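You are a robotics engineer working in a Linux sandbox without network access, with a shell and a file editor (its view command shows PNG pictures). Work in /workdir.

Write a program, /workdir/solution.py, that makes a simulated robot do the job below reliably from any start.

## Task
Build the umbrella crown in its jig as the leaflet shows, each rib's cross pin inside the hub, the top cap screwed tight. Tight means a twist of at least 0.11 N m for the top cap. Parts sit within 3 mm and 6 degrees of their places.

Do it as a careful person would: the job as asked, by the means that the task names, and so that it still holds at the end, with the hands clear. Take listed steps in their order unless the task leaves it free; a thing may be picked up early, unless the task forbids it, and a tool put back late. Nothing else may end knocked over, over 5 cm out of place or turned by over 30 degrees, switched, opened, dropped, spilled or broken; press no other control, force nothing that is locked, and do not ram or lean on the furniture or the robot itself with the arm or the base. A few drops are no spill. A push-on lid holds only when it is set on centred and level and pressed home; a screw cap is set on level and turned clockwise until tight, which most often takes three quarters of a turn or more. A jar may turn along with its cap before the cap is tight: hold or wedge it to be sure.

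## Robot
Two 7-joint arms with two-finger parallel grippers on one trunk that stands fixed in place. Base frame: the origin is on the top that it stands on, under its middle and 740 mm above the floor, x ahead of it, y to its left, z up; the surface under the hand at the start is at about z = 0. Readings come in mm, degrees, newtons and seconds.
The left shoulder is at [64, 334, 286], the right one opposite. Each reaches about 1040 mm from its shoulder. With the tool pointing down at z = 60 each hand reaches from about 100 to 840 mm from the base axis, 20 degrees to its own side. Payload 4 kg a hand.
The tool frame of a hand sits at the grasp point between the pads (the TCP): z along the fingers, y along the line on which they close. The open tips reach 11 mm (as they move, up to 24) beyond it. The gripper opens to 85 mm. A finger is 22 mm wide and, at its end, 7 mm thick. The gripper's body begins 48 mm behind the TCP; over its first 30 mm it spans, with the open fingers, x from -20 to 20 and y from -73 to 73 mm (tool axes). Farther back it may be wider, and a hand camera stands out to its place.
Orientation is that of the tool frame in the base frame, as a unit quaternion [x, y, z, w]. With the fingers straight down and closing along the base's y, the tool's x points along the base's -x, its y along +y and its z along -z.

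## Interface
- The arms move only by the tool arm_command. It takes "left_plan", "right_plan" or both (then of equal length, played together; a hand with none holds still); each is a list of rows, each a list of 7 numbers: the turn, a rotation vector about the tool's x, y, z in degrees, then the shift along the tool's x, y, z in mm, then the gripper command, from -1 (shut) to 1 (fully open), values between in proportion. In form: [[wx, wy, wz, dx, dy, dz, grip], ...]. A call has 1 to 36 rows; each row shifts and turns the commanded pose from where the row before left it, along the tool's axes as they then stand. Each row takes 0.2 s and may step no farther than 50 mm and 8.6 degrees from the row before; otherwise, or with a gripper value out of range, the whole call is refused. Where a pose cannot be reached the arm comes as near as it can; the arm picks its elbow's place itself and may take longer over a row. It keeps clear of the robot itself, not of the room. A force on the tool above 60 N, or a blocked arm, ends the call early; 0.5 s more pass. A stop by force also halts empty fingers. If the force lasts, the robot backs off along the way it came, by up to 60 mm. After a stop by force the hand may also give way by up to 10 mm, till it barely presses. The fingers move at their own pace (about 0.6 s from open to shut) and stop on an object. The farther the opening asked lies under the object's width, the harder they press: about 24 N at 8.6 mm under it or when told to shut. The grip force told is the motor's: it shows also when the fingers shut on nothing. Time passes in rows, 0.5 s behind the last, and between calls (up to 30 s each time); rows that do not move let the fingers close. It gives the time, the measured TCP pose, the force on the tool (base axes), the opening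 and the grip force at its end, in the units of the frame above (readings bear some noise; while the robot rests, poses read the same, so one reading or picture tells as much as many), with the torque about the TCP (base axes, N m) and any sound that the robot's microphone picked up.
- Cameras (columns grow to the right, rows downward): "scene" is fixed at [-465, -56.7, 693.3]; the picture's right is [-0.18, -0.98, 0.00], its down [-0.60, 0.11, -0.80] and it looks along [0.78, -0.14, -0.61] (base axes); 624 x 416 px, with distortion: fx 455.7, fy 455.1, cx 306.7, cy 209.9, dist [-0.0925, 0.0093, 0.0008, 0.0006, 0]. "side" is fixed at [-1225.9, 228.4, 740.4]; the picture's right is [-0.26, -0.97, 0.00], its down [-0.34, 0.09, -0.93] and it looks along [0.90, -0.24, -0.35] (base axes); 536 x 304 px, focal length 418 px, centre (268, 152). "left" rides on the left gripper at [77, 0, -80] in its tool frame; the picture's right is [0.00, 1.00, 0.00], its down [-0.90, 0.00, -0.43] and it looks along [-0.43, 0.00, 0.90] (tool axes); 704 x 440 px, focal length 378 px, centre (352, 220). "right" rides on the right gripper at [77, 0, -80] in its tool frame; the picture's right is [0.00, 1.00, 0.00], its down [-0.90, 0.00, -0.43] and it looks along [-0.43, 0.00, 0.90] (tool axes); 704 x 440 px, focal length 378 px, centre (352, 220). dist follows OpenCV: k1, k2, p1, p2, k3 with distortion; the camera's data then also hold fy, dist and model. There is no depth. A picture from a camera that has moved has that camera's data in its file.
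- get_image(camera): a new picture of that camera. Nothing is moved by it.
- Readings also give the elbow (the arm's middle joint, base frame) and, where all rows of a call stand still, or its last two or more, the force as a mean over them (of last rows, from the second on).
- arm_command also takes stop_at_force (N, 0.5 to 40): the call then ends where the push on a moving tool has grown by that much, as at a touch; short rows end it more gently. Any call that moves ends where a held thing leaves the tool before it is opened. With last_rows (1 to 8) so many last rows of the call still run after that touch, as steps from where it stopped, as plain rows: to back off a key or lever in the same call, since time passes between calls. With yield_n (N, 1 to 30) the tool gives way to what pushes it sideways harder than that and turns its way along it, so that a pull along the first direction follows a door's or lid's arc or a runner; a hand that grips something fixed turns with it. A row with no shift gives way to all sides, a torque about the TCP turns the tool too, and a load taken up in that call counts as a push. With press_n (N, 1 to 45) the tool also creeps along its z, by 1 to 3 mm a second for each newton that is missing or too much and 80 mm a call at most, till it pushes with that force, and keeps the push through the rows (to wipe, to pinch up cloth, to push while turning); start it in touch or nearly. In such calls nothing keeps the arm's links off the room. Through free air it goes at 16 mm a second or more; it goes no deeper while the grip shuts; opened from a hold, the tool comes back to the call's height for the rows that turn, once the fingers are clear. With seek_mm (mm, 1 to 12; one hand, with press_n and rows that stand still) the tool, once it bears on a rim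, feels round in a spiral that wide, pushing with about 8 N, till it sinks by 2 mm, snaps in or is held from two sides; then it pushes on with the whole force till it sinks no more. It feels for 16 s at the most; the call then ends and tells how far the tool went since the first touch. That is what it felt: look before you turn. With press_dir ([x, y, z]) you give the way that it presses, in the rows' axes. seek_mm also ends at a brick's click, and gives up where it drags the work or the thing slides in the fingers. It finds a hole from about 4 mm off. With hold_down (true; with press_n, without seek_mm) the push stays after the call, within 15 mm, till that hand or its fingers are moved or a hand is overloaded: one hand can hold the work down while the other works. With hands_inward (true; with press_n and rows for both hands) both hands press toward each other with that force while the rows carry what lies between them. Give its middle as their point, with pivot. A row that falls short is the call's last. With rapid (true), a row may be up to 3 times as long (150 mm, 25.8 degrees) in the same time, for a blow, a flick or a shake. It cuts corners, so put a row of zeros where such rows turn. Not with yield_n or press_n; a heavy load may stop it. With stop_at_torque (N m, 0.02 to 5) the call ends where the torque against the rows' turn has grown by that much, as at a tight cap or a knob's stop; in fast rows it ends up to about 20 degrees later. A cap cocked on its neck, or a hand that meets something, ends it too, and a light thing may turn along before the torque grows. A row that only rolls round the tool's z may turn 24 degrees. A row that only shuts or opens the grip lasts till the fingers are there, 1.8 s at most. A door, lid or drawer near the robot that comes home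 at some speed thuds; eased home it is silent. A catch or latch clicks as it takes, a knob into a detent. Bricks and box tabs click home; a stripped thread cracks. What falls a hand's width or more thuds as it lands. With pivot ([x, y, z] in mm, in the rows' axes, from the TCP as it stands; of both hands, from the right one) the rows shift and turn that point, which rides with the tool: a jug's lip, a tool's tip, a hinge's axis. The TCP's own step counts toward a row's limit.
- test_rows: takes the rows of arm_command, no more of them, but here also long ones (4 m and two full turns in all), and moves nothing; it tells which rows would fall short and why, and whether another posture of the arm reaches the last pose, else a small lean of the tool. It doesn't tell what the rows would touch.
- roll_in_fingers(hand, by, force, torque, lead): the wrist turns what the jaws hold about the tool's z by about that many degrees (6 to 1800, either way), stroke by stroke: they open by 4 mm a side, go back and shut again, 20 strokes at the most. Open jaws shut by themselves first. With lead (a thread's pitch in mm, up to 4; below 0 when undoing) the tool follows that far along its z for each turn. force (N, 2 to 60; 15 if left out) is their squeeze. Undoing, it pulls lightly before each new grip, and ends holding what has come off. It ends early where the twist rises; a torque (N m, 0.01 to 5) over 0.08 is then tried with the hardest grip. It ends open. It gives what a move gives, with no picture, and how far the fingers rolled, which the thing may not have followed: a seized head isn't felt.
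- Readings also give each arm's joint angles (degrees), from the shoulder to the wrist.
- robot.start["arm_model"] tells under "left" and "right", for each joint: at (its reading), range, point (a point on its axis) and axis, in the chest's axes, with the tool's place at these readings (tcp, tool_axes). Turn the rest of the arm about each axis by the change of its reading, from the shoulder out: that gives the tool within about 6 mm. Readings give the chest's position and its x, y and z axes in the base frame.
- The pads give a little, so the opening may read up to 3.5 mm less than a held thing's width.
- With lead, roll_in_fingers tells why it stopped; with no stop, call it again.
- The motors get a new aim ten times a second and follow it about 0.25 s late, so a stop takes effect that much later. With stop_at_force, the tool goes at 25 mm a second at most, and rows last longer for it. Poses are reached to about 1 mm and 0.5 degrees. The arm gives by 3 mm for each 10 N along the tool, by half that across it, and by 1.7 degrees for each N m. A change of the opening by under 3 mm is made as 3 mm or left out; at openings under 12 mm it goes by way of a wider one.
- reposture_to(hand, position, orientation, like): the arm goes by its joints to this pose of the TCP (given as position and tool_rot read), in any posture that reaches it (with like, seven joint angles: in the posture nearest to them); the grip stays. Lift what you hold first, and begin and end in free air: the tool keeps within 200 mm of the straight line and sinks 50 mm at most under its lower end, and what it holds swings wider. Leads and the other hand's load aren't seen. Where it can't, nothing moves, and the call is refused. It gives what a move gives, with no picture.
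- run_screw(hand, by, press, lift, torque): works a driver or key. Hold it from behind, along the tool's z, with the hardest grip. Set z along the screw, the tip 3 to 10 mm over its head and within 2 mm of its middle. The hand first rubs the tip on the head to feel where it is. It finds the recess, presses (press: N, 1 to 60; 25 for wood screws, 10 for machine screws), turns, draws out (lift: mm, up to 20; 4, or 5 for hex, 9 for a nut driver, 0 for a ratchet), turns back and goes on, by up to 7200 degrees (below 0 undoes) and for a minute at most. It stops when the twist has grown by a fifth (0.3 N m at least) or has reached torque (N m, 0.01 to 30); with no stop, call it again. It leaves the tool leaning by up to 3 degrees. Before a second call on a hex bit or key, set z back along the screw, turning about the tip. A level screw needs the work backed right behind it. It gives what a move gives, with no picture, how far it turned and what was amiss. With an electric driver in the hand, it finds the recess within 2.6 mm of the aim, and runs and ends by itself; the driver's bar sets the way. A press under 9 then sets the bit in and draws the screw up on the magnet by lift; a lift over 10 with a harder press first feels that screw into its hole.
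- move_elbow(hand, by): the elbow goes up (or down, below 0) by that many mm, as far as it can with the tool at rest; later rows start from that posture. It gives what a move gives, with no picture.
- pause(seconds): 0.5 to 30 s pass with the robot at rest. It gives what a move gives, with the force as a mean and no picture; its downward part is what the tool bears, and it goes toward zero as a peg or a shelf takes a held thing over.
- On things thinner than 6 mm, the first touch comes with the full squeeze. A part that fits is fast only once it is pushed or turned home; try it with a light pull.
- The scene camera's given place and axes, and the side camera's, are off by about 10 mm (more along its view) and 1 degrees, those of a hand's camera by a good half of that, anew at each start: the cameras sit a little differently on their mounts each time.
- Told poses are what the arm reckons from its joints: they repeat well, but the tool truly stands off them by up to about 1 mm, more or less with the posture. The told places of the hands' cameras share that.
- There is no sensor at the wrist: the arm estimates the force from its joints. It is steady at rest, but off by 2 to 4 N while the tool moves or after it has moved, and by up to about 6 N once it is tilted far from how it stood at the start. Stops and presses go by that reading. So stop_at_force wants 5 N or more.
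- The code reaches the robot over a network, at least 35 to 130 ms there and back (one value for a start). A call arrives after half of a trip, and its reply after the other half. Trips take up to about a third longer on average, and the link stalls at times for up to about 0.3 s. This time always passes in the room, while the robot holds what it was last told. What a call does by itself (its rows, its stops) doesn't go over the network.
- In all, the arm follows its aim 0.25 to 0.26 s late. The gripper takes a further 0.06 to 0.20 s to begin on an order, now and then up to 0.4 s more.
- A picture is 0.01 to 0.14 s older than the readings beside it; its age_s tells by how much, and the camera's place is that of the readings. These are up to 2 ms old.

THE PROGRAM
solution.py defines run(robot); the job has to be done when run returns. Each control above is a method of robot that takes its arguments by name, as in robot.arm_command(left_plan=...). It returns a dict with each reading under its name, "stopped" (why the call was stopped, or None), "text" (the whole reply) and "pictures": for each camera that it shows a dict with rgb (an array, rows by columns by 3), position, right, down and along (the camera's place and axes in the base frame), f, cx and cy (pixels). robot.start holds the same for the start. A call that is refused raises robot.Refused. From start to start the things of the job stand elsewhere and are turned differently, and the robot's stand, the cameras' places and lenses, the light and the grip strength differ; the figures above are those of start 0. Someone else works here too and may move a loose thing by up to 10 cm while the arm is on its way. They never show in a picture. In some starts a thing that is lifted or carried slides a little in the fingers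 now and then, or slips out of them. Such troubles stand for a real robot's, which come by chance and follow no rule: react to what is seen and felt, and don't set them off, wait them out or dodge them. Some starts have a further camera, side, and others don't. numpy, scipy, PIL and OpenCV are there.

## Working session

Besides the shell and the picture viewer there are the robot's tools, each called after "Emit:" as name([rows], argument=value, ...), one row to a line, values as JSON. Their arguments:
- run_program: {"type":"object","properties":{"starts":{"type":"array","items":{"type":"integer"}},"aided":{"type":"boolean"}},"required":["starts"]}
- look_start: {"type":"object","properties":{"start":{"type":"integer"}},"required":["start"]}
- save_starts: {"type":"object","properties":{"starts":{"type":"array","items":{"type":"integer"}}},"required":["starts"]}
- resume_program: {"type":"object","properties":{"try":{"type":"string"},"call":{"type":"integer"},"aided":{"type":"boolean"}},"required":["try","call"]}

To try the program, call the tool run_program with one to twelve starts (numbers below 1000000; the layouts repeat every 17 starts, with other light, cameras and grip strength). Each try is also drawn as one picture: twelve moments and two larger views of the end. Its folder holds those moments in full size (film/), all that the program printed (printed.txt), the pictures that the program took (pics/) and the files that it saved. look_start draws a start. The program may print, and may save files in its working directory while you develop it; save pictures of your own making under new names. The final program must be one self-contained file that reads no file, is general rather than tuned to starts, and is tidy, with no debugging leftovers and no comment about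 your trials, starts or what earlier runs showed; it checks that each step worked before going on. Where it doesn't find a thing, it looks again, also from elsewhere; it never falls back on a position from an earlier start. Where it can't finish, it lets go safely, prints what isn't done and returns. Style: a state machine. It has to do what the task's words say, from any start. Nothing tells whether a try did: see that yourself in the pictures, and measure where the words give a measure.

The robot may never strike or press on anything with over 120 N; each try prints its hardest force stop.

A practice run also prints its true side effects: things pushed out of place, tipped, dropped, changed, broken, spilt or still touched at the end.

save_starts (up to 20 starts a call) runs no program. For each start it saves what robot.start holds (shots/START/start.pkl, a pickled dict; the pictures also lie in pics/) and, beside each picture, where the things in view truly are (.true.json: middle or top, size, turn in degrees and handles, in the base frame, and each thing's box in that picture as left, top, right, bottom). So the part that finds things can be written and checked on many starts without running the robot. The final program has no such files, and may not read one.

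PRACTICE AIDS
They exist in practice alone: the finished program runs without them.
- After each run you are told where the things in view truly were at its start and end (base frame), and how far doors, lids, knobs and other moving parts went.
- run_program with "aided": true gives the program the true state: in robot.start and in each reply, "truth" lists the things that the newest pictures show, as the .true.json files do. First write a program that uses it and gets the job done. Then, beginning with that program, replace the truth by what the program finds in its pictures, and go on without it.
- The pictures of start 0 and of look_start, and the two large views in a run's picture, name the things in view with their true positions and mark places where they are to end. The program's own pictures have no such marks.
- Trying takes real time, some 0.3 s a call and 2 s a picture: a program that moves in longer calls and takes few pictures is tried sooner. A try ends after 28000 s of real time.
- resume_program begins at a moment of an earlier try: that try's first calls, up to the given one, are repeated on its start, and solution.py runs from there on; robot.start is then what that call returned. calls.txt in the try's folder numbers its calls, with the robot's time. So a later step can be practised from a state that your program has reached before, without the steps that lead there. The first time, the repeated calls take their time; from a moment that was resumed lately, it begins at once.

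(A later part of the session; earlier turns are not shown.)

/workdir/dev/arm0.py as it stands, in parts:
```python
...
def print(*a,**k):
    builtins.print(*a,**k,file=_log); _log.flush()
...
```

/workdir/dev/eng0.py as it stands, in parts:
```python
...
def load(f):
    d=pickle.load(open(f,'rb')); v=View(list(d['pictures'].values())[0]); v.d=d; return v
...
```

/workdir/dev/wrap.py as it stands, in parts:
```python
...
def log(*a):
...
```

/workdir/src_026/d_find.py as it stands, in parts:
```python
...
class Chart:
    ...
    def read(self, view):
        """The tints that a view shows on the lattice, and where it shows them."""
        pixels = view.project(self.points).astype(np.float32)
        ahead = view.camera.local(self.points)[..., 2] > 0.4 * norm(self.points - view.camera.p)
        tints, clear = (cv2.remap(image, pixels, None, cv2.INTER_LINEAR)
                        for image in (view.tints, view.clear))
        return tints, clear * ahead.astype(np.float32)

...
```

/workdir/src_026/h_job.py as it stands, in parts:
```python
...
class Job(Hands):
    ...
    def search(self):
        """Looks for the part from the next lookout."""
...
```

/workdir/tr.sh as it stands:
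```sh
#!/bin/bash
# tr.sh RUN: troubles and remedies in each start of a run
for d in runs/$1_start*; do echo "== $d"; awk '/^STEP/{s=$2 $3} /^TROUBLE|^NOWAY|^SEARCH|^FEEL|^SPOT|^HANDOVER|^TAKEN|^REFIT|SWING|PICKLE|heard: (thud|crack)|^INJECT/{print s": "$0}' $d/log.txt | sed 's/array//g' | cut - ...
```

```bash
cd /workdir && ./tr.sh 026 200
```

```text
== runs/026_start0
runner0: SEARCH [ 335.47 -152.6     0.  ] [([244.4, -125.9, 32.0], 0, 0.11, 0.12), ([354.5, -236.8, 21.4], 83, 0.11, 0.09)]
runner0: SEARCH [ 135.47 -162.6     0.  ] [([4.8, -85.4, 0.0], 0, 0.85, 0.66), ([36.5, -325.2, 29.6], 90, 0.87, 0.63), ([-29.0, -309.8, 34.5], 42, 0.26, 0.66)]
runner0: SEARCH [  4.84 -85.4    0.  ] [([5.5, -86.0, 0.0], 0, 0.89, 0.88), ([-112.6, -236.6, 13.1], 54, 0.39, 0.58), ([-155.7, -202.8, 44.5], 60, 0.33, 0.56), ([-136.1, -221.6, 9.4], 83, 0.15, 0.6)]
runner0: SPOT [  65.47 -112.6     0.  ] [  62.48 -114.32   48.5 ] 24 [102.  39.   0.  88.  19.  70.  39.]
spring0: TROUBLE the spring is not where it was seen
spring0: SEARCH [ 439.5  -385.76    0.  ] [([305.2, -253.4, 14.8], 80, 0.37, 0.28), ([367.8, -256.1, 4.8], 60, 0.46, 0.18), ([425.1, -217.9, 19.0], 90, 0.35, 0.0)]
spring0: SEARCH [ 553.13 -212.4     0.  ] [([400.1, -87.3, 7.0], 90, 0.38, 0.18), ([407.0, -233.3, 19.0], 90, 0.38, 0.11)]
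spring0: SEARCH [561.18 222.61   0.  ] [([723.2, 51.9, 7.0], 90, 0.29, 0.39), ([392.5, 384.8, 7.0], 90, 0.26, 0.4), ([703.3, 342.9, 7.0], 90, 0.0, 0.42), ([703.3, 368.9, 7.0], 90, 0.0, 0.33)]
spring0: SEARCH [  48.72 -170.82    0.  ] [([50.3, -169.1, -0.3], 0, 0.77, 0.82), ([7.9, -319.7, -0.3], 0, 0.23, 0.56), ([-33.6, -331.7, 7.0], 90, 0.19, 0.55), ([-26.3, -336.9, 8.6], 49, 0.18, 0.54)]
rib1: TROUBLE the right arm stopped: stopped in row 3 (right hand): the held thing left the tool; the commanded pose is now the measured one
rib1: SEARCH [ 458.4  -423.09    0.  ] [([458.2, -426.9, 11.9], 0, 0.84, 0.82), ([331.0, -552.2, 102.0], 20, 0.17, 0.57), ([343.1, -568.9, 98.3], 36, 0.15, 0.55), ([337.3, -582.0, 84.7], 36, 0.15, 0.5
washer0: FEEL seek 2 [-1.33  0.63 12.4 ] None
washer0: FEEL seek 4 [-0.82  2.18  5.4 ] None
washer0: TROUBLE the washer does not go into its place
washer0: SPOT [ 245.47 -292.6     0.  ] [ 245.28 -292.48   25.2 ] 0 [ 73.  56.   0.  51.   0.  72. 122.]
== runs/026_start1
runner0: SPOT [129.56 184.63   0.  ] [125.8  178.11  48.4 ] 36 [  94.   27.    0.  122.  -88.  -19. -120.]
runner0: NOWAY there is no free way for the hand
runner0: NOWAY there is no free way for the hand
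runner0: TROUBLE there is no free way for the hand
runner0: SPOT [129.56 184.63   0.  ] [133.32 191.15  48.4 ] 36 [ 76.  68.   0.  33. -10. 114. -18.]
runner0:    SWING REFUSED [62. 25. -1. 75.  1. 80. -0.] [130.15 178.05 260.  ] [ 76.  62.   0.  23. -12. 129. -21.] it found no way there; nothing moved
runner0: NOWAY it found no way there; nothing moved
runner0:    SWING REFUSED [62. 25. -1. 75.  1. 80. -0.] [130.15 178.05 260.  ] [ 76.  62.   0.  23. -12. 129. -21.] it found no way there; nothing moved
runner0: NOWAY it found no way there; nothing moved
runner0: TROUBLE it found no way there; nothing moved
runner0: SPOT [129.56 184.63   0.  ] [123.04 180.87  48.4 ] 36 [ 92.  35. -15. 107.  64.  49.  57.]
runner0: TROUBLE the runner is not where it was seen
runner0: SEARCH [126.08 183.75   0.  ] [([187.1, 201.8, 0.0], 0, 0.71, 0.82)]
== runs/026_start2
hub0: FEEL seek 2 [ 0.19 -0.23 -0.6 ] stopped in row 2 (left hand): it sank and bears again, or is held from two sides; the commanded pose is now the measured one
rib0: FEEL seek 2 [ 1.42  0.46 -0.79] None
== runs/026_start5
runner0: SPOT [330.26 364.63   0.  ] [330.99 361.91  47.6 ] 12 [   6.   14.    0.  129.   17.   42. -124.]
plate0: TROUBLE the plate is not where it was seen
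plate0: SEARCH [174.48 391.92   0.  ] [([159.0, 312.9, 0.0], 0, 0.86, 0.9)]
plate0: SEARCH [159.01 312.9    0.  ] [([159.3, 312.9, 0.0], 0, 0.85, 0.9)]
plate0: SPOT [330.26 364.63   0.  ] [336.88 366.42  30.2 ] 36 [-11.  39.   0. 102.  -3.  75.  -3.]
plate0: TROUBLE the fingers missed the plate
plate0: SEARCH [330.79 364.31   0.  ] [([331.3, 364.7, 0.0], 0, 0.88, 0.93)]
washer0: SPOT [330.26 364.63   0.  ] [327.43 375.19  26.2 ] 44 [-50.  33.   0. 129. -43.  56. -18.]
== runs/026_start7
shaft0: REFIT [ 1.14  0.3  -3.7 ] [ 0.   -0.31 -0.  ] 0.6195408754099428
shaft0: FEEL seek 2 [-0.29  0.38  3.51] None
shaft0: FEEL spin 5 [-0.33  0.6   3.51] None
shaft0: FEEL spin -5 [-0.21  0.51  3.51] None
shaft0: FEEL seek 4 [0.82 1.56 3.11] None
shaft0: FEEL spin -10 [0.18 1.28 3.21] None
shaft0: FEEL spin -15 [0.06 1.18 3.21] None
shaft0: FEEL spin -20 [-0.01  1.44  3.01] None
shaft0: FEEL spin -25 [0.15 1.29 2.9 ] None
shaft0: FEEL spin -30 [-0.12  1.11  2.9 ] None
shaft0: FEEL spin -35 [-0.33  1.1   3.  ] None
shaft0: FEEL spin -40 [-0.22  0.69  2.9 ] None
shaft0: FEEL spin -45 [-0.17  0.75  2.9 ] None
shaft0: FEEL spin -50 [-0.18  0.7   2.9 ] None
shaft0: FEEL spin -55 [0.02 0.33 3.  ] None
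shaft0: TROUBLE the shaft does not go into its place
shaft0: REFIT [-2.34  0.23  5.71] [-0.   -2.53 -0.  ] 0.7726466043059126
runner0: SPOT [339.93 394.89   0.  ] [343.4  395.81  48.1 ] 24 [-14.  29.   0. 109.  -0.  66.  -1.]
plate0: SPOT [399.93 244.89   0.  ] [399.34 247.07  30.7 ] 24 [ -7.  22.   0. 129. -45.  35. 121.]
cap0: SPOT [69.93 94.89  0.  ] [72.37 94.89 29.2 ] 12 [ 80.  31.   0. 106. -16.  47. 112.]
== runs/026_start8
runner0: SPOT [390.22 364.6    0.  ] [394.23 371.55  48.3 ] 36 [-25.  38.   0. 100. -20.  75. -24.]
washer0:    . l t536.2 aim [343.23 307.17 163.2 ] y-90 t0 err [62.07 90.03  1.6 ] F[ 0.7 -1.8 -0.3] g0.0 q[-10  17   1 116   0  47 -93] stopped (left hand): the held thing left the tool; the commanded
washer0:    SWING FAILED [343.23 307.17 163.2 ] [  4.   9.   0. 127.   0.  43. -95.] stopped (left hand): the held thing left the tool; the commanded pose is now the measured one
washer0: TROUBLE the left arm stopped: stopped (left hand): the held thing left the tool; the commanded pose is now the measured one
washer0: SEARCH [406.34 398.27   0.  ] [([445.3, 412.3, 0.0], 0, 0.87, 0.86)]
```

```bash
cd /workdir && grep -n -i "60 N\|above\|stopped" runs/026_start5/log.txt | grep -v "changed by" | cut -c1-330 | head -20; cat runs/026_start5/printed.txt | tail -5
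```

```text
590:   . l t614.6 aim [330.79 364.31  28.02] y-165 t0 err [-0.09  0.49  0.48] F[-1.1  0.   0.1] g19.2 q[ -7  31   1 139   0  10  -7] stopped in row 1 (left hand): the force on the tool passed its limit at 60 N (the readings are from after the  stops so far: 1, the hardest at 60 N
592:   . l t615.8 aim [330.7 364.8  28.5] y-165 t0 err [-0.1  0.  -0.1] F[-1.1  0.1  0.1] g33.3 q[ -7  31   1 139   0  10  -7]  stops so far: 1, the hardest at 60 N
593:   . l t617.8 aim [330.79 364.31 123.  ] y-165 t0 err [0.21 0.19 0.5 ] F[-0.4  1.  -0.8] g33.3 q[ -7  14   1 133   0  34  -7]  stops so far: 1, the hardest at 60 N
596:   . l t619.2 aim [330.79 364.31 123.  ] y-165 t0 err [0.31 0.19 0.1 ] F[-0.3  1.  -0.6] g33.3 q[ -7  14   1 133   0  34  -7]  stops so far: 1, the hardest at 60 N
600:   . l t620.6 aim [330.79 364.31 160.  ] y-165 t0 err [ 0.51 -0.01  0.3 ] F[-0.3  1.6 -1.7] g85.3 q[ -7   9   1 129   0  43  -8]  stops so far: 1, the hardest at 60 N
601:   . l t628.7 aim [349.17 388.02 210.  ] y52 t0 err [-0.07 -0.32  0.4 ] F[-0.9  0.  -0.6] g85.3 q[-14   6  -3 120   0  54 139]  stops so far: 1, the hardest at 60 N
602:   . l t629.7 aim [349.17 388.02 210.  ] y52 t0 err [ 0.03 -0.32  0.3 ] F[-1.   0.  -0.5] g85.3 q[-14   6  -3 120   0  54 139]  stops so far: 1, the hardest at 60 N
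604:   . l t635.1 aim [307.08 382.69 210.  ] y142 t0 err [0.42 0.31 0.  ] F[ 1.2  0.9 -1.7] g85.3 q[-11   0   1 127   0  53  50]  stops so far: 1, the hardest at 60 N
605:   . l t636.1 aim [307.08 382.69 210.  ] y142 t0 err [ 0.42  0.31 -0.1 ] F[ 1.2  1.  -1.8] g85.3 q[-11   0   1 127   0  53  50]  stops so far: 1, the hardest at 60 N
607:   . l t642.1 aim [312.41 340.6  210.  ] y-128 t0 err [-0.31 -0.4  -0.4 ] F[-0.2  1.1  0. ] g85.3 q[ -6   0  -4 127   0  53 -50]  stops so far: 1, the hardest at 60 N
608:   . l t643.0 aim [312.41 340.6  210.  ] y-128 t0 err [-0.21 -0.3  -0.3 ] F[-0.2  1.1  0. ] g85.3 q[ -6   0  -4 127   0  53 -50]  stops so far: 1, the hardest at 60 N
610:   . l t648.5 aim [354.5  345.93 210.  ] y-38 t0 err [-0.2  -0.33  0.  ] F[-0.7  0.8 -0.9] g85.3 q[  -2    6    1  120    0   54 -139]  stops so far: 1, the hardest at 60 N
611:   . l t649.5 aim [354.5  345.93 210.  ] y-38 t0 err [-0.2  -0.33  0.2 ] F[-0.7  0.8 -0.9] g85.3 q[  -2    6    1  120    0   54 -139]  stops so far: 1, the hardest at 60 N
618:   . l t664.3 aim [331.35 364.65 160.  ] y-54 t0 err [-0.35 -0.05 -0.4 ] F[-0.2  0.3  0.3] g85.3 q[  -7    9    1  129    0   42 -118]  stops so far: 1, the hardest at 60 N
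619:   . l t665.7 aim [331.35 364.65 123.  ] y-54 t0 err [-0.05 -0.05 -0.1 ] F[-1.2 -1.4  0.5] g33.3 q[  -6   14    1  133    0   34 -118]  stops so far: 1, the hardest at 60 N
625:   . l t668.7 aim [331.94 364.6   53.  ] y-54 t0 err [ 0.06 -0.1   0.3 ] F[0.  0.5 0.5] g33.3 q[  -6   26    1  137   -2   17 -117]  stops so far: 1, the hardest at 60 N
629:   . l t669.6 aim [331.96 364.65  38.  ] y-54 t0 err [-0.76 -0.35  0.1 ] F[-0.4  0.4 -0.6] g33.3 q[  -6   29    1  138   -2   13 -117]  stops so far: 1, the hardest at 60 N
630:   . l t670.8 aim [331.96 364.65  28.02] y-54 t0 err [-0.16 -0.15  0.08] F[0.5 0.3 0. ] g32.8 q[  -7   31    1  138   -2   11 -116]  stops so far: 1, the hardest at 60 N
631:   . l t672.2 aim [331.96 364.65  28.02] y-54 t0 err [ 0.04 -0.05  0.48] F[1.  0.5 1.5] g17.2 q[  -7   31    1  138   -2   11 -116]  stops so far: 1, the hardest at 60 N
638:   . l t674.3 aim [331.96 364.65 160.  ] y-54 t0 err [-0.66  0.25 -0.2 ] F[-1.1 -0.8 -1.6] g17.2 q[  -6    9    1  129    0   43 -118]  stops so far: 1, the hardest at 60 N
The crown is built.
```

```bash
cd /workdir && sed -n 555,596p runs/026_start5/log.txt | cut -c1-420; grep -n "60 N" runs/026_start5/calls.txt | head -3 | cut -c1-600
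```

```text
   . l t587.6 aim [166.11 311.24  29.86] y170 t36 err [-0.41 -0.14 -0.06] F[-0.9  0.2 -0.1] g32.8 q[ 10  43   0 136   0  37   0]  
   . l t589.1 aim [166.11 311.24  29.86] y170 t36 err [-0.51 -0.14  0.34] F[-2.1  0.1  1.8] g17.2 q[ 10  43   0 136   0  37   0]  
GRIP 17.2 [-0.51 -0.14  0.34]
   [v079] left [165.6 311.1  30.2]
   . l t590.8 aim [229.57 300.22 118.51] y170 t36 err [-0.07 -0.22  0.09] F[-2.4  0.  -2.1] g17.2 q[ 10  30   0 123   0  63   0]  
   > route call 302
PLAN True ('left', array([330.26, 364.63,  28.02]), -180, 0, 32.8, 0, array([ -8.,  14.,   0., 133.,  -0.,  33.,   8.]))
SPOT [330.26 364.63   0.  ] [336.88 366.42  30.2 ] 36 [-11.  39.   0. 102.  -3.  75.  -3.]
   > set_down call 302
   . l t593.2 aim [229.57 300.22 160.  ] y170 t36 err [ 0.03 -0.02  0.8 ] F[-1.4  0.3 -2.6] g17.2 q[ 10  24   0 121   0  71   0]  
   . l t594.9 aim [336.88 366.42 160.  ] y-165 t36 err [ 0.32  0.58 -0.1 ] F[-1.7 -0.9 -1.2] g17.2 q[-10  35   0 100  -3  81  -3]  
   . l t596.3 aim [336.88 366.42 120.2 ] y-165 t36 err [-0.08 -0.42  0.4 ] F[-1.5  0.7  0.9] g17.2 q[-10  39   1 102  -3  75  -3]  
   . l t597.7 aim [336.88 366.42  42.2 ] y-165 t36 err [-0.58 -0.32 -0.3 ] F[-2.4  0.9  0.4] g17.2 q[-10  48   1 104  -3  64  -2]  
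   . l t599.5 aim [336.88 366.42  21.2 ] y-165 t36 err [1.02 0.08 9.1 ] F[-2.5  1.3  0.6] g17.2 q[-10  49   1 104  -3  63  -2] stopped in row 6 (left hand): the force on the tool changed by as much as was asked; the commanded pose now li 
DOWN [1.02 0.08 0.1 ] stopped in row 6 (left hand): the force on the tool changed by as much as was asked; the commanded pose now lies on the row's line, as far along as the tool got
   . l t600.6 aim [336.88 366.42  30.3 ] y-165 t36 err [ 0.92 -0.02  0.  ] F[-2.8  1.2  0.1] g32.8 q[-10  49   1 104  -3  63  -2]  
   . l t602.4 aim [336.88 366.42 120.2 ] y-165 t36 err [0.12 0.18 0.4 ] F[-1.3  1.9 -1.5] g32.8 q[-10  38   1 102  -3  75  -2]  
   > choose call 309
STEP plate 0
PLAN True ('left', array([330.26, 364.63,  28.02]), -165, 0, 32.8, 0, array([ -8.,  14.,   0., 133.,  -0.,  33.,  -7.]))
   > approach call 309
   . l t604.2 aim [336.88 366.42 160.  ] y-165 t36 err [ 0.32 -0.62  0.8 ] F[-2.   0.6 -0.6] g32.8 q[-10  34   1 101  -3  81  -3]  
   . l t606.9 aim [330.26 364.63 160.  ] y-165 t0 err [ 0.24 -0.13  0.4 ] F[ 0.1  0.7 -1.3] g32.8 q[ -7   8   0 129   0  42  -8]  
   . l t608.3 aim [330.26 364.63 123.  ] y-165 t0 err [-0.16  0.17 -0.1 ] F[ 2.2  0.7 -0.4] g32.8 q[ -7  14   1 133   0  34  -7]  
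   [v080] left [330.1 364.8 122.9]
REFIND []
NEAR [ 0.43 -0.09  0.  ] 0 0.87
   > descend call 313
PLAN True ('left', array([330.69, 364.54,  28.02]), -165, 0, 32.8, 0, array([ -8.,  14.,   0., 133.,  -0.,  34.,  -7.]))
   . l t611.4 aim [330.69 364.54  53.  ] y-165 t0 err [-0.39 -0.24  0.2 ] F[ 0.6  1.1 -0.4] g32.8 q[ -7  26   0 138   0  16  -7]  
   [v081] left [330.3 364.3  53.2]
NEAR [ 0.1  -0.24  0.  ] 0 0.88
   > grasp call 315
   . l t612.4 aim [330.79 364.31  38.  ] y-165 t0 err [-0.19  0.09 -0.2 ] F[0.  0.5 0.1] g32.8 q[ -7  29   0 138   0  13  -7]  
   . l t613.5 aim [330.79 364.31  28.02] y-165 t0 err [ 0.01  0.19 -0.02] F[-1.3  0.7  0.4] g32.8 q[ -7  31   0 139   0  10  -7]  
   . l t614.6 aim [330.79 364.31  28.02] y-165 t0 err [-0.09  0.49  0.48] F[-1.1  0.   0.1] g19.2 q[ -7  31   1 139   0  10  -7] stopped in row 1 (left hand): the force on the tool passed its limit at 60 N (the readings are from after the  stops so far: 1, the hardest at 60 N
GRIP 19.2 [-0.09  0.49  0.48]
   . l t615.8 aim [330.7 364.8  28.5] y-165 t0 err [-0.1  0.  -0.1] F[-1.1  0.1  0.1] g33.3 q[ -7  31   1 139   0  10  -7]  stops so far: 1, the hardest at 60 N
   . l t617.8 aim [330.79 364.31 123.  ] y-165 t0 err [0.21 0.19 0.5 ] F[-0.4  1.  -0.8] g33.3 q[ -7  14   1 133   0  34  -7]  stops so far: 1, the hardest at 60 N
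TROUBLE the fingers missed the plate
   > recover call 320
   . l t619.2 aim [330.79 364.31 123.  ] y-165 t0 err [0.31 0.19 0.1 ] F[-0.3  1.  -0.6] g33.3 q[ -7  14   1 133   0  34  -7]  stops so far: 1, the hardest at 60 N
```

```bash
cd /workdir && python3 - <<'E'
import pickle,glob,re
s=pickle.load(open('shots/0/start.pkl','rb'))
for h in ('left','right'): print(h, s['arm_model'][h]['range'])
for f in sorted(glob.glob('runs/026_start*/log.txt')):
    L=open(f).read().split('\n'); step=''
    for i,l in enumerate(L):
        if l.startswith('STEP'): step=l.split()[1]
        if l.startswith('GRIP'):
            g=lambda l:(re.search(r'err \[(.*?)\]',l).group(1).split()[2], re.search(r'F\[(.*?)\]',l).group(1).split()[2])
            if step!='rib' or True: print(f[5:15],step,g(L[i-2]),g(L[i-1]),l.split()[1], end=' || ' if step!='cap' else '\n')
E
```

```text
left [[-175.0, 175.0], [-126.0, 126.0], [-175.0, 175.0], [2.0, 145.0], [-175.0, 175.0], [-117.0, 117.0], [-175.0, 175.0]]
right [[-175.0, 175.0], [-126.0, 126.0], [-175.0, 175.0], [2.0, 145.0], [-175.0, 175.0], [-117.0, 117.0], [-175.0, 175.0]]
026_start0 shaft ('-0.8', '-2.') ('-0.7', '-1.5') 8.7 || 026_start0 runner ('-0.31', '0.') ('0.09', '-0.5') 26.1 || 026_start0 runner ('-0.11', '-1.') ('-0.11', '-0.7') 26.1 || 026_start0 spring ('-0.27', '-0.5') ('-0.17', '-0.5') 14.5 || 026_start0 hub ('-0.33', '-2.4') ('-0.13', '-2.3') 36.0 || 026_start0 rib ('0.36', '-1.') ('0.46', '-0.9') 3.5 || 026_start0 rib ('-0.54', '0.7') ('-0.64', '0.6') 3.5 || 026_start0 rib ('0.16', '1.7') ('0.26', '1.7') 3.5 || 026_start0 rib ('-0.14', '1.5') ('-0.14', '1.6') 3.5 || 026_start0 rib ('0.06', '-1.4') ('-0.04', '-1.4') 3.5 || 026_start0 rib ('-0.14', '1.7') ('-0.24', '1.7') 3.5 || 026_start0 rib ('0.06', '1.2') ('0.06', '1.2') 3.5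 || 026_start0 plate ('0.28', '-0.7') ('0.48', '-0.6') 16.8 || 026_start0 washer ('0.3', '-0.5') ('0.2', '-0.5') 22.0 || 026_start0 washer ('-0.1', '-1.1') ('-0.2', '-1.2') 21.2 || 026_start0 cap ('0.41', '-0.5') ('0.21', '-0.5') 28.1
026_start1 shaft ('-0.4', '-0.8') ('-0.4', '-0.6') 8.8 || 026_start1 runner ('-0.69', '0.6') ('0.51', '0.8') 25.5 || 026_start1 runner ('0.09', '-0.1') ('0.29', '0.') 25.5 || 026_start1 spring ('-0.87', '0.1') ('-0.77', '0.2') 14.3 || 026_start1 hub ('-0.23', '0.5') ('-0.23', '0.5') 36.0 || 026_start1 rib ('-0.24', '0.7') ('-0.24', '0.7') 3.7 || 026_start1 rib ('-0.94', '0.3') ('-0.14', '0.6') 3.7 || 026_start1 rib ('-0.04', '0.1') ('-0.14', '0.1') 3.7 || 026_start1 rib ('-0.44', '0.1') ('-0.54', '0.') 3.7 || 026_start1 rib ('-0.44', '-0.3') ('-0.44', '-0.3') 3.7 || 026_start1 rib ('-0.44', '0.') ('0.06', '-0.1') 3.7 || 026_start1 plate ('-0.52', '0.3') ('0.98', '3.6') 16.0 || 026_start1 washer ('-0.', '0.6') ('0.3', '1.') 21.8 || 026_start1 cap ('-0.59', '-0.4') ('-0.59', '-0.4') 27.5
026_start2 shaft ('-0.6', '1.9') ('-0.5', '2.4') 8.7 || 026_start2 runner ('0.09', '0.2') ('0.19', '0.4') 25.2 || 026_start2 spring ('-0.37', '1.5') ('-0.27', '1.7') 14.4 || 026_start2 hub ('-0.63', '1.1') ('-0.33', '1.') 36.0 || 026_start2 rib ('0.26', '-0.9') ('0.16', '-1.') 3.6 || 026_start2 rib ('-0.04', '0.3') ('-0.14', '0.2') 3.6 || 026_start2 rib ('0.06', '2.2') ('0.16', '2.3') 3.6 || 026_start2 rib ('-0.44', '1.2') ('-0.44', '1.2') 3.6 || 026_start2 rib ('-0.44', '0.1') ('-0.44', '0.3') 3.6 || 026_start2 rib ('-0.44', '0.5') ('-0.44', '-0.5') 3.6 || 026_start2 plate ('0.08', '0.4') ('0.58', '0.9') 17.1 || 026_start2 washer ('0.3', '0.5') ('0.4', '0.7') 21.3 || 026_start2 cap ('0.01', '0.7') ('-0.09', '0.7') 27.9
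026_start5 shaft ('-0.6', '0.3') ('-0.5', '0.5') 8.8 || 026_start5 runner ('-0.07', '-1.') ('-0.17', '-1.') 25.2 || 026_start5 runner ('0.19', '0.2') ('0.09', '0.3') 26.0 || 026_start5 spring ('-0.77', '-1.5') ('-0.77', '-1.4') 13.5 || 026_start5 hub ('-0.23', '0.1') ('-0.33', '0.2') 35.9 || 026_start5 rib ('-0.34', '-0.4') ('-0.34', '-0.5') 3.6 || 026_start5 rib ('-0.24', '-1.1') ('-0.34', '-1.1') 3.6 || 026_start5 rib ('-0.34', '0.') ('-0.34', '0.1') 3.6 || 026_start5 rib ('-0.34', '-1.') ('-0.34', '-1.1') 3.6 || 026_start5 rib ('-0.14', '0.6') ('-0.14', '0.6') 3.6 || 026_start5 rib ('-0.54', '1.') ('-0.44', '0.9') 3.6 || 026_start5 plate ('-0.06', '-0.1') ('0.34', '1.8') 17.2 || 026_start5 plate ('-0.02', '0.4') ('0.48', '0.1') 19.2 || 026_start5 plate ('0.08', '0.') ('0.48', '1.5') 17.2 || 026_start5 washer ('0.22', '0.7') ('0.32', '1.') 21.6 || 026_start5 washer ('0.4', '-0.1') ('0.5', '-0.4') 21.6 || 026_start5 cap ('-0.69', '0.2') ('-0.59', '0.1') 27.6
026_start7 shaft ('-0.2', '-0.4') ('-0.2', '-0.3') 8.8 || 026_start7 runner ('0.59', '-1.') ('-0.31', '0.2') 26.0 || 026_start7 runner ('-0.31', '-1.') ('-0.11', '-0.3') 26.0 || 026_start7 spring ('-0.17', '-0.6') ('-0.27', '-0.6') 13.6 || 026_start7 hub ('-0.33', '0.') ('-0.13', '0.1') 35.2 || 026_start7 rib ('-0.54', '-0.7') ('-0.64', '-0.7') 3.6 || 026_start7 rib ('-0.24', '-0.9') ('-0.24', '-1.') 3.6 || 026_start7 rib ('-0.34', '1.1') ('-0.34', '1.1') 3.6 || 026_start7 rib ('-0.14', '0.4') ('-0.24', '0.4') 3.6 || 026_start7 rib ('-0.34', '-0.6') ('-0.14', '-0.2') 3.6 || 026_start7 rib ('0.16', '0.4') ('-0.04', '0.2') 3.6 || 026_start7 plate ('-0.2', '0.4') ('0.3', '1.7') 16.4 || 026_start7 plate ('-0.62', '1.4') ('0.38', '3.4') 17.2 || 026_start7 washer ('-0.', '-0.2') ('-0.1', '-0.2') 21.6 || 026_start7 cap ('-0.45',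 '-0.9') ('-0.45', '-0.9') 27.6
026_start7 cap ('-0.29', '-0.2') ('-0.09', '0.') 28.0
026_start8 shaft ('-0.8', '0.') ('-0.8', '-0.1') 8.8 || 026_start8 runner ('0.31', '1.') ('0.41', '1.1') 25.6 || 026_start8 runner ('0.09', '-0.3') ('0.09', '-0.4') 25.6 || 026_start8 spring ('-0.07', '0.7') ('0.03', '0.7') 13.7 || 026_start8 hub ('-0.13', '0.4') ('0.07', '0.5') 35.3 || 026_start8 rib ('0.06', '0.4') ('-0.04', '0.3') 3.6 || 026_start8 rib ('-0.14', '1.') ('-0.14', '1.') 3.6 || 026_start8 rib ('-0.04', '0.5') ('-0.24', '0.2') 3.6 || 026_start8 rib ('-0.44', '-0.5') ('-0.44', '-0.7') 3.6 || 026_start8 rib ('-0.14', '3.3') ('-0.24', '3.2') 3.6 || 026_start8 rib ('0.26', '1.6') ('0.36', '1.9') 3.6 || 026_start8 plate ('-0.22', '1.4') ('0.38', '3.3') 17.2 || 026_start8 washer ('0.3', '1.3') ('0.2', '1.2') 22.1 || 026_start8 washer ('-0.', '1.9') ('0.1', '1.7') 21.6 || 026_start8 cap ('-0.19', '0.8') ('-0.19', '0.5') 27.5
```

```bash
cd /workdir && grep -n "INHAND" runs/026_start*/log.txt | awk '{print $2}' | sort -n | uniq -c; sed -n '/^STEP shaft/,/^STEP runner/p' runs/026_start7/log.txt | cut -c1-200 | grep -v "FEEL\|SEAT" | head -60
```

```text
      1 -4
      1 -2
      8 -1
     67 0
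      1 1
      1 3
STEP shaft 0
PLAN True ('left', array([336.06, 316.76,  92.4 ]), -116, 0, 25, 0, array([  2.,   1.,   0., 120.,  -0.,  60., -66.]))
   > approach call 39
   . l t124.7 aim [336.06 316.76 238.  ] y-116 t0 err [-0.36  0.64 -0.5 ] F[-0.2 -0.6 -1.9] g85.2 q[ 10   0   9 120   0  59 -65]  
   . l t126.3 aim [336.06 316.76 238.  ] y-116 t0 err [ 0.34 -0.16 -0.5 ] F[-0.2  0.3 -2. ] g25.6 q[ 11   1   8 120   0  60 -66]  
   [v012] left [336.4 316.6 237.5]
REFIND [([335.8, 317.9, 6.0], 33.4, 0.42)]
   > descend call 42
PLAN True ('left', array([335.82, 317.88,  92.4 ]), -87, 0, 25, 1, array([  2.,   1.,   0., 120.,  -0.,  60., -96.]))
   . l t129.9 aim [335.82 317.88 238.  ] y-87 t0 err [ 0.18  0.22 -0.1 ] F[-0.4  0.2 -1.3] g25.6 q[ 10   0   8 120   0  60 -95]  
   . l t130.9 aim [335.82 317.88 238.  ] y-87 t0 err [ 0.18  0.22 -0.1 ] F[-0.4  0.2 -1.4] g25.6 q[ 10   0   8 120   0  60 -95]  
   . l t132.4 aim [335.82 317.88 168.  ] y-87 t0 err [-0.02 -0.18  0.3 ] F[-0.3 -1.1  0.4] g25.6 q[ 10   8   9 128  -2  44 -93]  
   [v013] left [335.8 317.7 168.3]
NEAR [ 0.21 -0.2   0.  ] 0.2 0.86
   > grasp call 46
   . l t133.6 aim [336.04 317.69 153.  ] y-86 t0 err [ 0.16  0.11 -0.3 ] F[ 1.4 -0.3  0.3] g25.6 q[ 10  10   9 130  -2  41 -93]  
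   . l t136.9 aim [336.04 317.69  92.4 ] y-86 t0 err [-0.24  0.41 -0.2 ] F[-0.3  0.9 -0.4] g25.6 q[  8  19   7 135  -6  26 -90]  
   . l t138.1 aim [336.04 317.69  92.4 ] y-86 t0 err [-0.14  0.41 -0.2 ] F[-0.2  0.9 -0.3] g8.8 q[  8  19   7 135  -6  26 -90]  
GRIP 8.8 [-0.14  0.41 -0.2 ]
   [v014] left [335.9 318.1  92.2]
   . l t139.3 aim [336.04 317.69 122.4 ] y-86 t0 err [ 0.06 -0.29  0.2 ] F[-1.5  0.8 -1.5] g8.8 q[  9  14   9 133  -4  34 -91]  
   > route call 51
   > carry call 51
PLACE [279.93 105.31  98.2 ] -90 [  14.    1.    0.  122.   -0.   57. -103.] 0
   . l t140.3 aim [336.04 317.69 160.  ] y-86 t0 err [-0.24  0.01  0.1 ] F[-0.5  0.1 -1.8] g8.8 q[ 10   9   9 129  -2  42 -93]  
   . l t141.8 aim [322.19 264.8  224.2 ] y-90 t0 err [-0.19 -0.4  -0.2 ] F[ 0.9  1.  -2.6] g8.8 q[  18    1    4  123    0   56 -103]  
   . l t142.8 aim [322.19 264.8  224.2 ] y-90 t0 err [-0.19 -0.1  -0.4 ] F[ 0.9  1.1 -2.5] g8.8 q[  18    1    4  123    0   56 -103]  
   [v015] left [322.  264.7 223.8]
INHAND -4
REFIT [ 1.14  0.3  -3.7 ] [ 0.   -0.31 -0.  ] 0.6195408754099428
   > seat call 55
   . l t144.9 aim [279.62 103.71 220.5 ] y-90 t0 err [-0.22 -0.31 -0.5 ] F[-0.1 -0.1 -2. ] g8.8 q[  36    8  -11  116    2   56 -138]  
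   . l t146.9 aim [279.62 103.71 128.5 ] y-90 t0 err [-0.32  0.29  0.6 ] F[-0.5  1.4 -1.8] g8.8 q[  35   18  -13  125    7   38 -143]  
   . l t149.1 aim [279.62 103.71  90.5 ] y-90 t0 err [-0.22  0.99  7.7 ] F[-0.3  0.6  0.4] g8.8 q[  36   22  -12  128    8   31 -144] stopped in row 8 (left hand): the force on the tool changed by as 
   . l t166.4 aim [279.62 103.71  98.2 ] y-90 t0 err [-1.12  0.49 -0.2 ] F[3.2 1.5 5.5] g8.8 q[  39   22   -9  128    7   30 -143]  the left tool went since the first touch: [-0.8, -0.4, -0.1]
   . l t167.4 aim [278.5 104.2  90.5] y-91 t1 err [-0.3 -0.2  7.6] F[2.7 0.  0.1] g8.8 q[  40   22   -8  128    7   31 -144] stopped in row 1 (left hand): the force on the tool changed by as much as w
   . l t168.6 aim [278.62 104.09  98.1 ] y-85 t1 err [-0.02  0.01 -0.1 ] F[3.5 2.9 4.5] g8.8 q[  41   22   -6  128    6   31 -148]  
   . l t169.7 aim [278.6 104.1  90.5] y-84 t1 err [0.1 0.1 7.7] F[ 2.7  2.3 -0.1] g8.8 q[  41   22   -6  128    6   31 -147] stopped in row 2 (left hand): the force on the tool changed by as much as w
   . l t171.1 aim [278.35 104.32  98.2 ] y-95 t1 err [ 0.05  0.18 -0.2 ] F[3.1 2.7 5.9] g8.8 q[  39   22   -9  128    8   30 -139]  
   . l t172.2 aim [278.4 104.5  90.5] y-95 t1 err [-0.2 -0.1  7.6] F[ 2.7  1.1 -0.5] g8.8 q[  39   22   -9  128    8   30 -139] stopped in row 2 (left hand): the force on the tool changed by as much a
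   . l t189.4 aim [278.4 104.5  98.1] y-95 t1 err [ 4.   1.3 -0.5] F[-6.3  3.5  3.8] g9.2 q[  37   22   -8  127    4   32 -136]  the left tool went since the first touch: [3.9, 1.6, -0.3]
   . l t190.4 aim [282.4 105.8  90.5] y-93 t1 err [-0.4 -0.1  7.1] F[-2.1  1.2 -1.5] g9.2 q[  37   22   -8  127    4   32 -136] stopped in row 1 (left hand): the force on the tool changed by as much a
   . l t191.6 aim [282.3  105.58  97.6 ] y-100 t1 err [-0.8  -0.48  0.1 ] F[-2.8  1.7  9.7] g9.2 q[  37   23  -10  126    6   32 -130]  
   . l t192.7 aim [281.5 105.1  90.5] y-100 t1 err [-0.2  0.   7.3] F[-1.8  1.2  0.5] g9.2 q[  37   22  -10  126    6   32 -130] stopped in row 2 (left hand): the force on the tool changed by as much 
   . l t193.9 aim [281.4  104.98  97.8 ] y-105 t1 err [-0.2   0.12 -0.1 ] F[-4.5 -0.1  4.6] g9.2 q[  36   23  -11  126    6   32 -126]  
   . l t195.0 aim [281.2 105.1  90.5] y-105 t1 err [-0.2  0.1  7. ] F[-2.4  0.5 -0.5] g9.2 q[  36   22  -11  127    6   32 -127] stopped in row 2 (left hand): the force on the tool changed by as much 
   . l t196.1 aim [281.11 104.99  97.5 ] y-110 t1 err [-0.11  0.11  0.  ] F[-2.8 -1.7  4.8] g9.2 q[  35   23  -12  126    7   32 -122]  
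   . l t197.2 aim [281.  105.1  90.5] y-110 t1 err [-0.4 -0.1  7. ] F[-1.2 -0.9 -0.4] g9.2 q[  36   23  -12  127    8   32 -123] stopped in row 1 (left hand): the force on the tool changed by as much 
   . l t198.3 aim [280.89 105.01  97.5 ] y-115 t1 err [-0.19 -0.11 -0.1 ] F[-4.9 -0.6  5. ] g9.2 q[  34   23  -13  126    9   32 -119]  
   . l t199.3 aim [280.7 104.9  90.5] y-116 t1 err [-0.2  0.1  7. ] F[-2.7 -2.5 -1.3] g9.2 q[  35   23  -13  127    8   32 -118] stopped in row 1 (left hand): the force on the tool changed by as much 
   . l t200.5 aim [280.59 104.85  97.5 ] y-120 t1 err [-0.09 -0.05 -0.1 ] F[-5.2 -0.6  7.5] g9.2 q[  34   23  -14  126    9   32 -115]  
   . l t201.5 aim [280.5 104.8  90.5] y-120 t1 err [-0.5  0.1  7. ] F[-4.2 -2.2  1.9] g9.2 q[  34   23  -14  127   10   32 -115] stopped in row 1 (left hand): the force on the tool changed by as much 
   . l t202.7 aim [280.39 104.74  97.5 ] y-125 t1 err [-0.19  0.06  0.  ] F[-5.   1.4  7. ] g9.2 q[  33   23  -16  126   10   32 -110]  
   . l t203.8 aim [280.2 104.8  90.5] y-126 t1 err [-0.3  0.1  7. ] F[-3.2 -0.7  2.8] g9.2 q[  33   23  -15  127   10   32 -110] stopped in row 1 (left hand): the force on the tool changed by as much 
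   . l t204.9 aim [280.1  104.76  97.5 ] y-130 t1 err [-0.   -0.06 -0.1 ] F[-3.6  0.   5.7] g9.2 q[  32   23  -17  126   11   32 -107]  
   . l t205.9 aim [280.1 104.7  90.5] y-130 t1 err [-0.1  0.2  6.9] F[-2.5 -1.   1.1] g9.2 q[  32   23  -17  127   11   32 -106] stopped in row 1 (left hand): the force on the tool changed by as much 
   . l t207.1 aim [280.02 104.67  97.4 ] y-135 t1 err [0.28 0.03 0.  ] F[-3.7 -0.3  4.9] g9.2 q[  31   23  -18  126   12   33 -102]  
   . l t208.1 aim [280.3 104.7  90.5] y-136 t1 err [0.  0.  6.9] F[-3.5 -0.4 -0.4] g9.2 q[  31   23  -18  126   12   33 -102] stopped in row 1 (left hand): the force on the tool changed by as much as 
   . l t209.4 aim [280.22 104.66  97.4 ] y-140 t1 err [ 0.08 -0.16  0.  ] F[-5.  -0.8  5.5] g9.2 q[ 30  24 -19 126  13  33 -99]  
   . l t210.4 aim [280.3 104.5  90.5] y-140 t1 err [0.1 0.3 6.9] F[-3.9 -0.5  1.5] g9.2 q[ 30  24 -19 126  13  33 -98] stopped in row 1 (left hand): the force on the tool changed by as much as was ask
```

```bash
cd /workdir && cat off.py | head -60; python3 - <<'E'
import pickle,cv2,numpy as np
d='runs/026_start7/'
ims=[pickle.load(open(d+f'v{n:03d}.pkl','rb'))['pic']['rgb'] for n in (14,15,16)]
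ims=[cv2.resize(i[120:440,232:472],None,fx=2,fy=2) for i in ims]
cv2.imwrite('v/a.png',np.hstack(ims)[...,::-1])
E
```

```text
"""offline access to saved Job states"""
import pickle,glob,io,sys,numpy as np
import crown
from crown import *
from tools import lv,crop,draw,bgr
np.set_printoptions(precision=2,suppress=True,linewidth=200,legacy="1.25")
crown.log=lambda *a: print(*a)
class R:
    class Refused(Exception): pass
    def __init__(s,n): s.start=pickle.load(open(f'shots/{n if n<34 else n%17}/start.pkl','rb'))
class U(pickle.Unpickler):
    def persistent_load(self,k):
        return self.robot if k=="robot" else self.robot.start if k=="reply" else STEPS[k[1]] if k[0]=="step" else getattr(crown,k[1])
def job_of(f):
    u=U(open(f,'rb')); u.robot=R(int(f.split('start')[1].split('/')[0])); return u.load()
```

View /workdir/v/a.png

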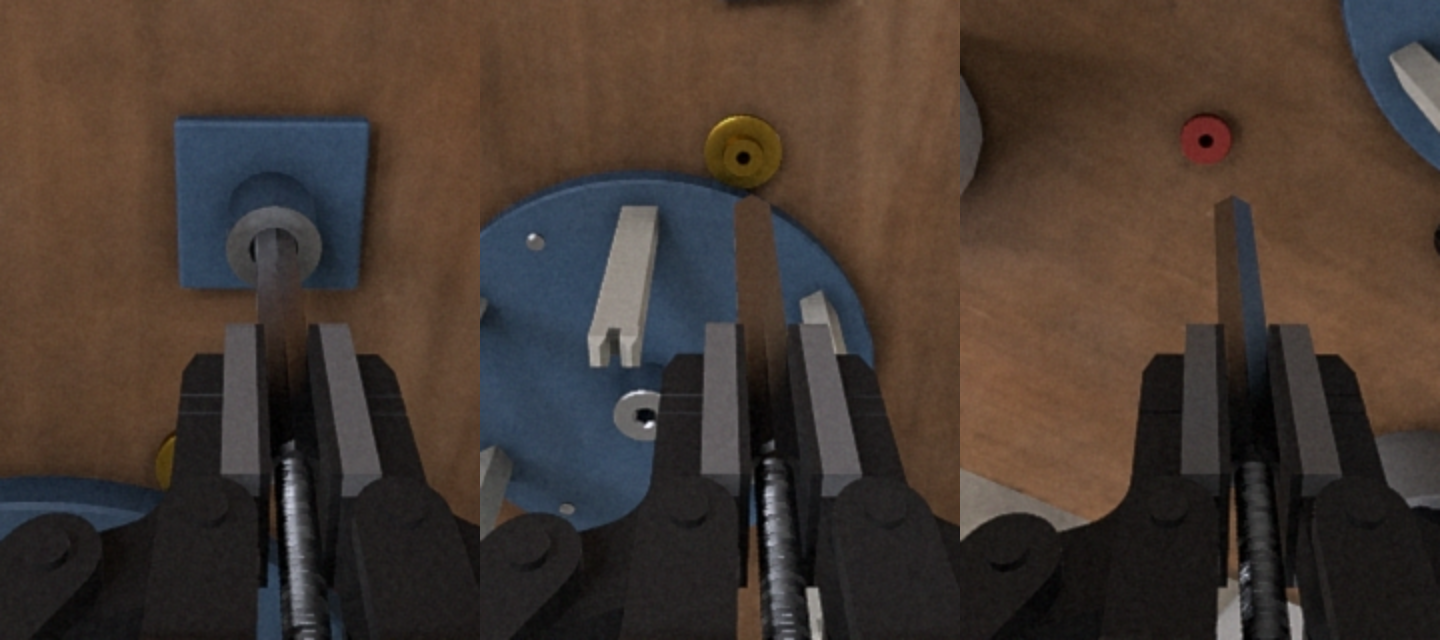

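```bash
cd /workdir && sed -n '/^STEP washer/,/^STEP cap/p' runs/026_start0/log.txt | cut -c1-220 | head -60; grep -h "^SEAT" runs/026_start*/log.txt | grep -v rib | cut -c1-50 | sort | column -c 200
```

```text
STEP washer 0
PLAN True ('left', array([ 136.47, -112.51,   25.  ]), 15, 0, 37.6, 12, array([ 80.,  31.,   0., 102.,   0.,  47.,  85.]))
   > approach call 404
   . r t962.5 aim [ 338.36 -485.82  790.65] y-119 t47 err [-0.26 -0.08  0.15] F[ 0.7 -0.5 -5. ] g27.5 q[-26  -2   3  22   0 113  90]  
   . r t963.5 aim [ 338.36 -485.82  790.65] y-119 t47 err [-0.16  0.12  0.05] F[ 0.7 -0.5 -5. ] g27.5 q[-26  -2   3  22   1 113  90]  
   . l t967.7 aim [ 136.47 -112.51  160.  ] y15 t0 err [-0.57  0.31 -0.2 ] F[-2.  -0.7 -1.6] g46.7 q[78 28 -3 99  2 53 83]  
   . l t969.0 aim [ 136.47 -112.51  119.9 ] y15 t0 err [-0.07  0.01  0.  ] F[-3.4  0.7 -0.2] g38.0 q[ 78  32  -3 102   2  47  82]  
   [v110] left [ 136.4 -112.5  119.9]
REFIND [([136.9, -112.3, 0.0], 0.0, 1.95)]
   > descend call 409
PLAN True ('left', array([ 136.85, -112.32,   25.  ]), 15, 0, 37.6, 0, array([ 80.,  31.,   0., 102.,   0.,  47.,  85.]))
   . l t971.9 aim [ 136.85 -112.32   49.9 ] y15 t0 err [-0.05 -0.08  0.  ] F[-2.4 -1.  -0.7] g38.0 q[ 79  39  -2 105   2  36  82]  
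   [v111] left [ 136.8 -112.4   49.9]
NEAR [0.39 0.35 0.  ] 0 0.69
   > grasp call 411
   . l t972.8 aim [ 137.24 -111.98   34.9 ] y15 t0 err [0.26 0.48 0.3 ] F[-1.9 -0.5 -1.5] g38.0 q[ 78  41  -2 106   3  34  82]  
   . l t974.0 aim [ 137.24 -111.98   25.  ] y15 t0 err [ 0.16 -0.42  0.3 ] F[-1.6  0.5 -0.5] g38.0 q[ 78  42  -2 106   3  32  82]  
   . l t975.4 aim [ 137.24 -111.98   25.  ] y15 t0 err [ 0.16 -0.32  0.2 ] F[-1.7  0.5 -0.5] g22.0 q[ 78  42  -2 106   3  32  82]  
GRIP 22.0 [ 0.16 -0.32  0.2 ]
   [v112] left [ 137.4 -112.3   25.2]
HELD [ 0.12  0.   25.2 ] [-0.28 -0.07  0.  ] 0.61
   > route call 415
   > carry call 415
PLACE [ 335.25 -152.59  142.5 ] 15 [76. 29.  0. 96.  0. 55. 89.] 0
   . l t977.3 aim [ 137.24 -111.98  160.  ] y15 t0 err [ 0.16 -0.02  1.  ] F[-0.7 -1.2 -1.8] g22.0 q[78 28 -3 99  2 53 83]  
   . l t978.3 aim [ 173.57 -119.67  163.2 ] y15 t0 err [ 0.53 -0.13  0.1 ] F[-2.7 -0.5 -1.6] g22.0 q[74 29 -3 96  2 55 88]  
   . l t979.2 aim [ 173.57 -119.67  163.2 ] y15 t0 err [ 0.13 -0.03  0.3 ] F[-2.8 -0.5 -1.7] g22.0 q[74 29 -3 96  2 55 88]  
   [v113] left [ 173.7 -119.7  163.5]
INHAND 0
   > seat call 419
   . l t981.3 aim [ 335.25 -152.59  163.2 ] y15 t0 err [-0.25 -0.21 -0.9 ] F[-1.5 -0.6 -2.6] g22.0 q[ 59  40  -2  75   2  64 104]  
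   . l t982.0 aim [ 335.25 -152.59  159.2 ] y15 t0 err [-0.35 -0.31 -0.3 ] F[-1.6 -0.1 -2.9] g22.0 q[ 59  40  -2  76   2  64 104]  
   . l t983.4 aim [ 335.25 -152.59  138.5 ] y15 t0 err [-0.05 -1.21 16.4 ] F[-1.3 -0.4  0.1] g22.0 q[ 59  41  -2  76   2  63 103] stopped in row 4 (left hand): the force on the tool changed by as much as was asked; the c
SEAT washer [-0.04 -1.26 12.4 ] stopped in row 4 (left hand): the force on the tool changed by as much as was asked; the commanded pose now lies on the row's line, as far along as the tool got
   . l t1000.6 aim [ 335.25 -152.59  154.9 ] y15 t0 err [-1.35  0.79  0.  ] F[ 0.2 -0.3  8.8] g22.0 q[ 57  40  -5  77   4  63 103]  the left tool went since the first touch: [-1.5, 1.5, -0.1]
FEEL seek 2 [-1.33  0.63 12.4 ] None
   . l t1002.0 aim [ 333.9 -151.8  138.5] y14 t0 err [-0.2 -0.3  9.9] F[-1.3  1.3 -1. ] g21.2 q[ 58  41  -5  77   4  62 102] stopped in row 3 (left hand): the force on the tool changed by as much as was asked; the comman
SEAT washer [-1.45  0.5   5.9 ] stopped in row 3 (left hand): the force on the tool changed by as much as was asked; the commanded pose now lies on the row's line, as far along as the tool got
   . l t1019.1 aim [ 333.9 -151.8  148.4] y14 t0 err [ 0.5  1.6 -0.5] F[-0.9  0.   4.8] g21.2 q[ 56  41  -7  78   5  62 102]  the left tool went since the first touch: [0.0, 1.2, -0.1]
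FEEL seek 4 [-0.82  2.18  5.4 ] None
   . l t1020.4 aim [ 334.4 -150.2  138.5] y14 t0 err [ 0.7 -2.5  9.7] F[-1.4 -0.3 -0.7] g21.2 q[ 56  41  -7  77   6  61 101] stopped in row 2 (left hand): the force on the tool changed by as much as was asked; the comman
SEAT washer [ 0.1  -0.44  5.71] stopped in row 2 (left hand): the force on the tool changed by as much as was asked; the commanded pose now lies on the row's line, as far along as the tool got
   . l t1021.4 aim [ 334.4 -150.2  163.2] y14 t0 err [ 0.3 -2.3 -0.2] F[-1.2 -1.1 -1.6] g21.2 q[ 56  40  -7  76   6  63 101]  
TROUBLE the washer does not go into its place
   > recover call 427
   . l t1022.4 aim [ 334.4 -150.2  163.2] y14 t0 err [ 0.2 -2.1 -0.7] F[-1.2 -0.9 -1.7] g21.2 q[ 56  40  -7  76   6  63 101]  
   > route call 428
PLAN True ('left', array([ 245.47, -292.6 ,   25.  ]), -15, 0, 37.6, 1, array([ 73.,  53.,   0.,  44.,   0.,  82., 122.]))
SPOT [ 245.47 -292.6     0.  ] [ 245.28 -292.48   25.2 ] 0 [ 73.  56.   0.  51.   0.  72. 122.]
   > set_down call 428
   . l t1025.0 aim [ 334.4 -150.2  285. ] y14 t0 err [-0.5 -1.4 -0.3] F[-1.7 -2.1 -2.7] g21.2 q[ 56  35  -9  63   5  82 101]  
   . l t1027.4 aim [ 245.28 -292.48  285.  ] y-15 t0 err [ 0.22 -0.12 -0.3 ] F[-0.6 -0.3 -0.8] g21.2 q[ 72  54  -4  25   4 101 120]  
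   . l t1029.6 aim [ 245.28 -292.48  115.2 ] y-15 t0 err [-0.18  0.28 -0.3 ] F[-3.2 -1.4 -2.4] g21.2 q[ 72  56  -3  52   3  72 120]  
   . l t1031.0 aim [ 245.28 -292.48   37.2 ] y-15 t0 err [-0.08 -0.42 -0.1 ] F[-1.1 -0.9 -0.3] g21.2 q[ 73  61  -2  56   2  63 120]  
   . l t1032.7 aim [ 245.28 -292.48   16.2 ] y-15 t0 err [-0.18 -0.12 12.1 ] F[-1.4 -1.2 -0.6] g21.2 q[ 72  62  -2  56   2  62 120] stopped in row 5 (left hand): the force on the tool changed by as much as was asked; the
DOWN [-0.18 -0.12  3.1 ] stopped in row 5 (left hand): the force on the tool changed by as much as was asked; the commanded pose now lies on the row's line, as far along as the tool got
   . l t1034.0 aim [ 245.28 -292.48   28.3 ] y-15 t0 err [-0.18 -0.12 -0.1 ] F[-1.4 -1.4 -1.1] g37.7 q[ 72  62  -2  56   2  62 120]  
   . l t1035.8 aim [ 245.28 -292.48  115.2 ] y-15 t0 err [ 0.12 -0.12  0.1 ] F[-0.3  0.5 -2.3] g37.7 q[ 72  56  -3  52   3  72 120]  
   > choose call 435
STEP washer 0bash: column: command not found
```

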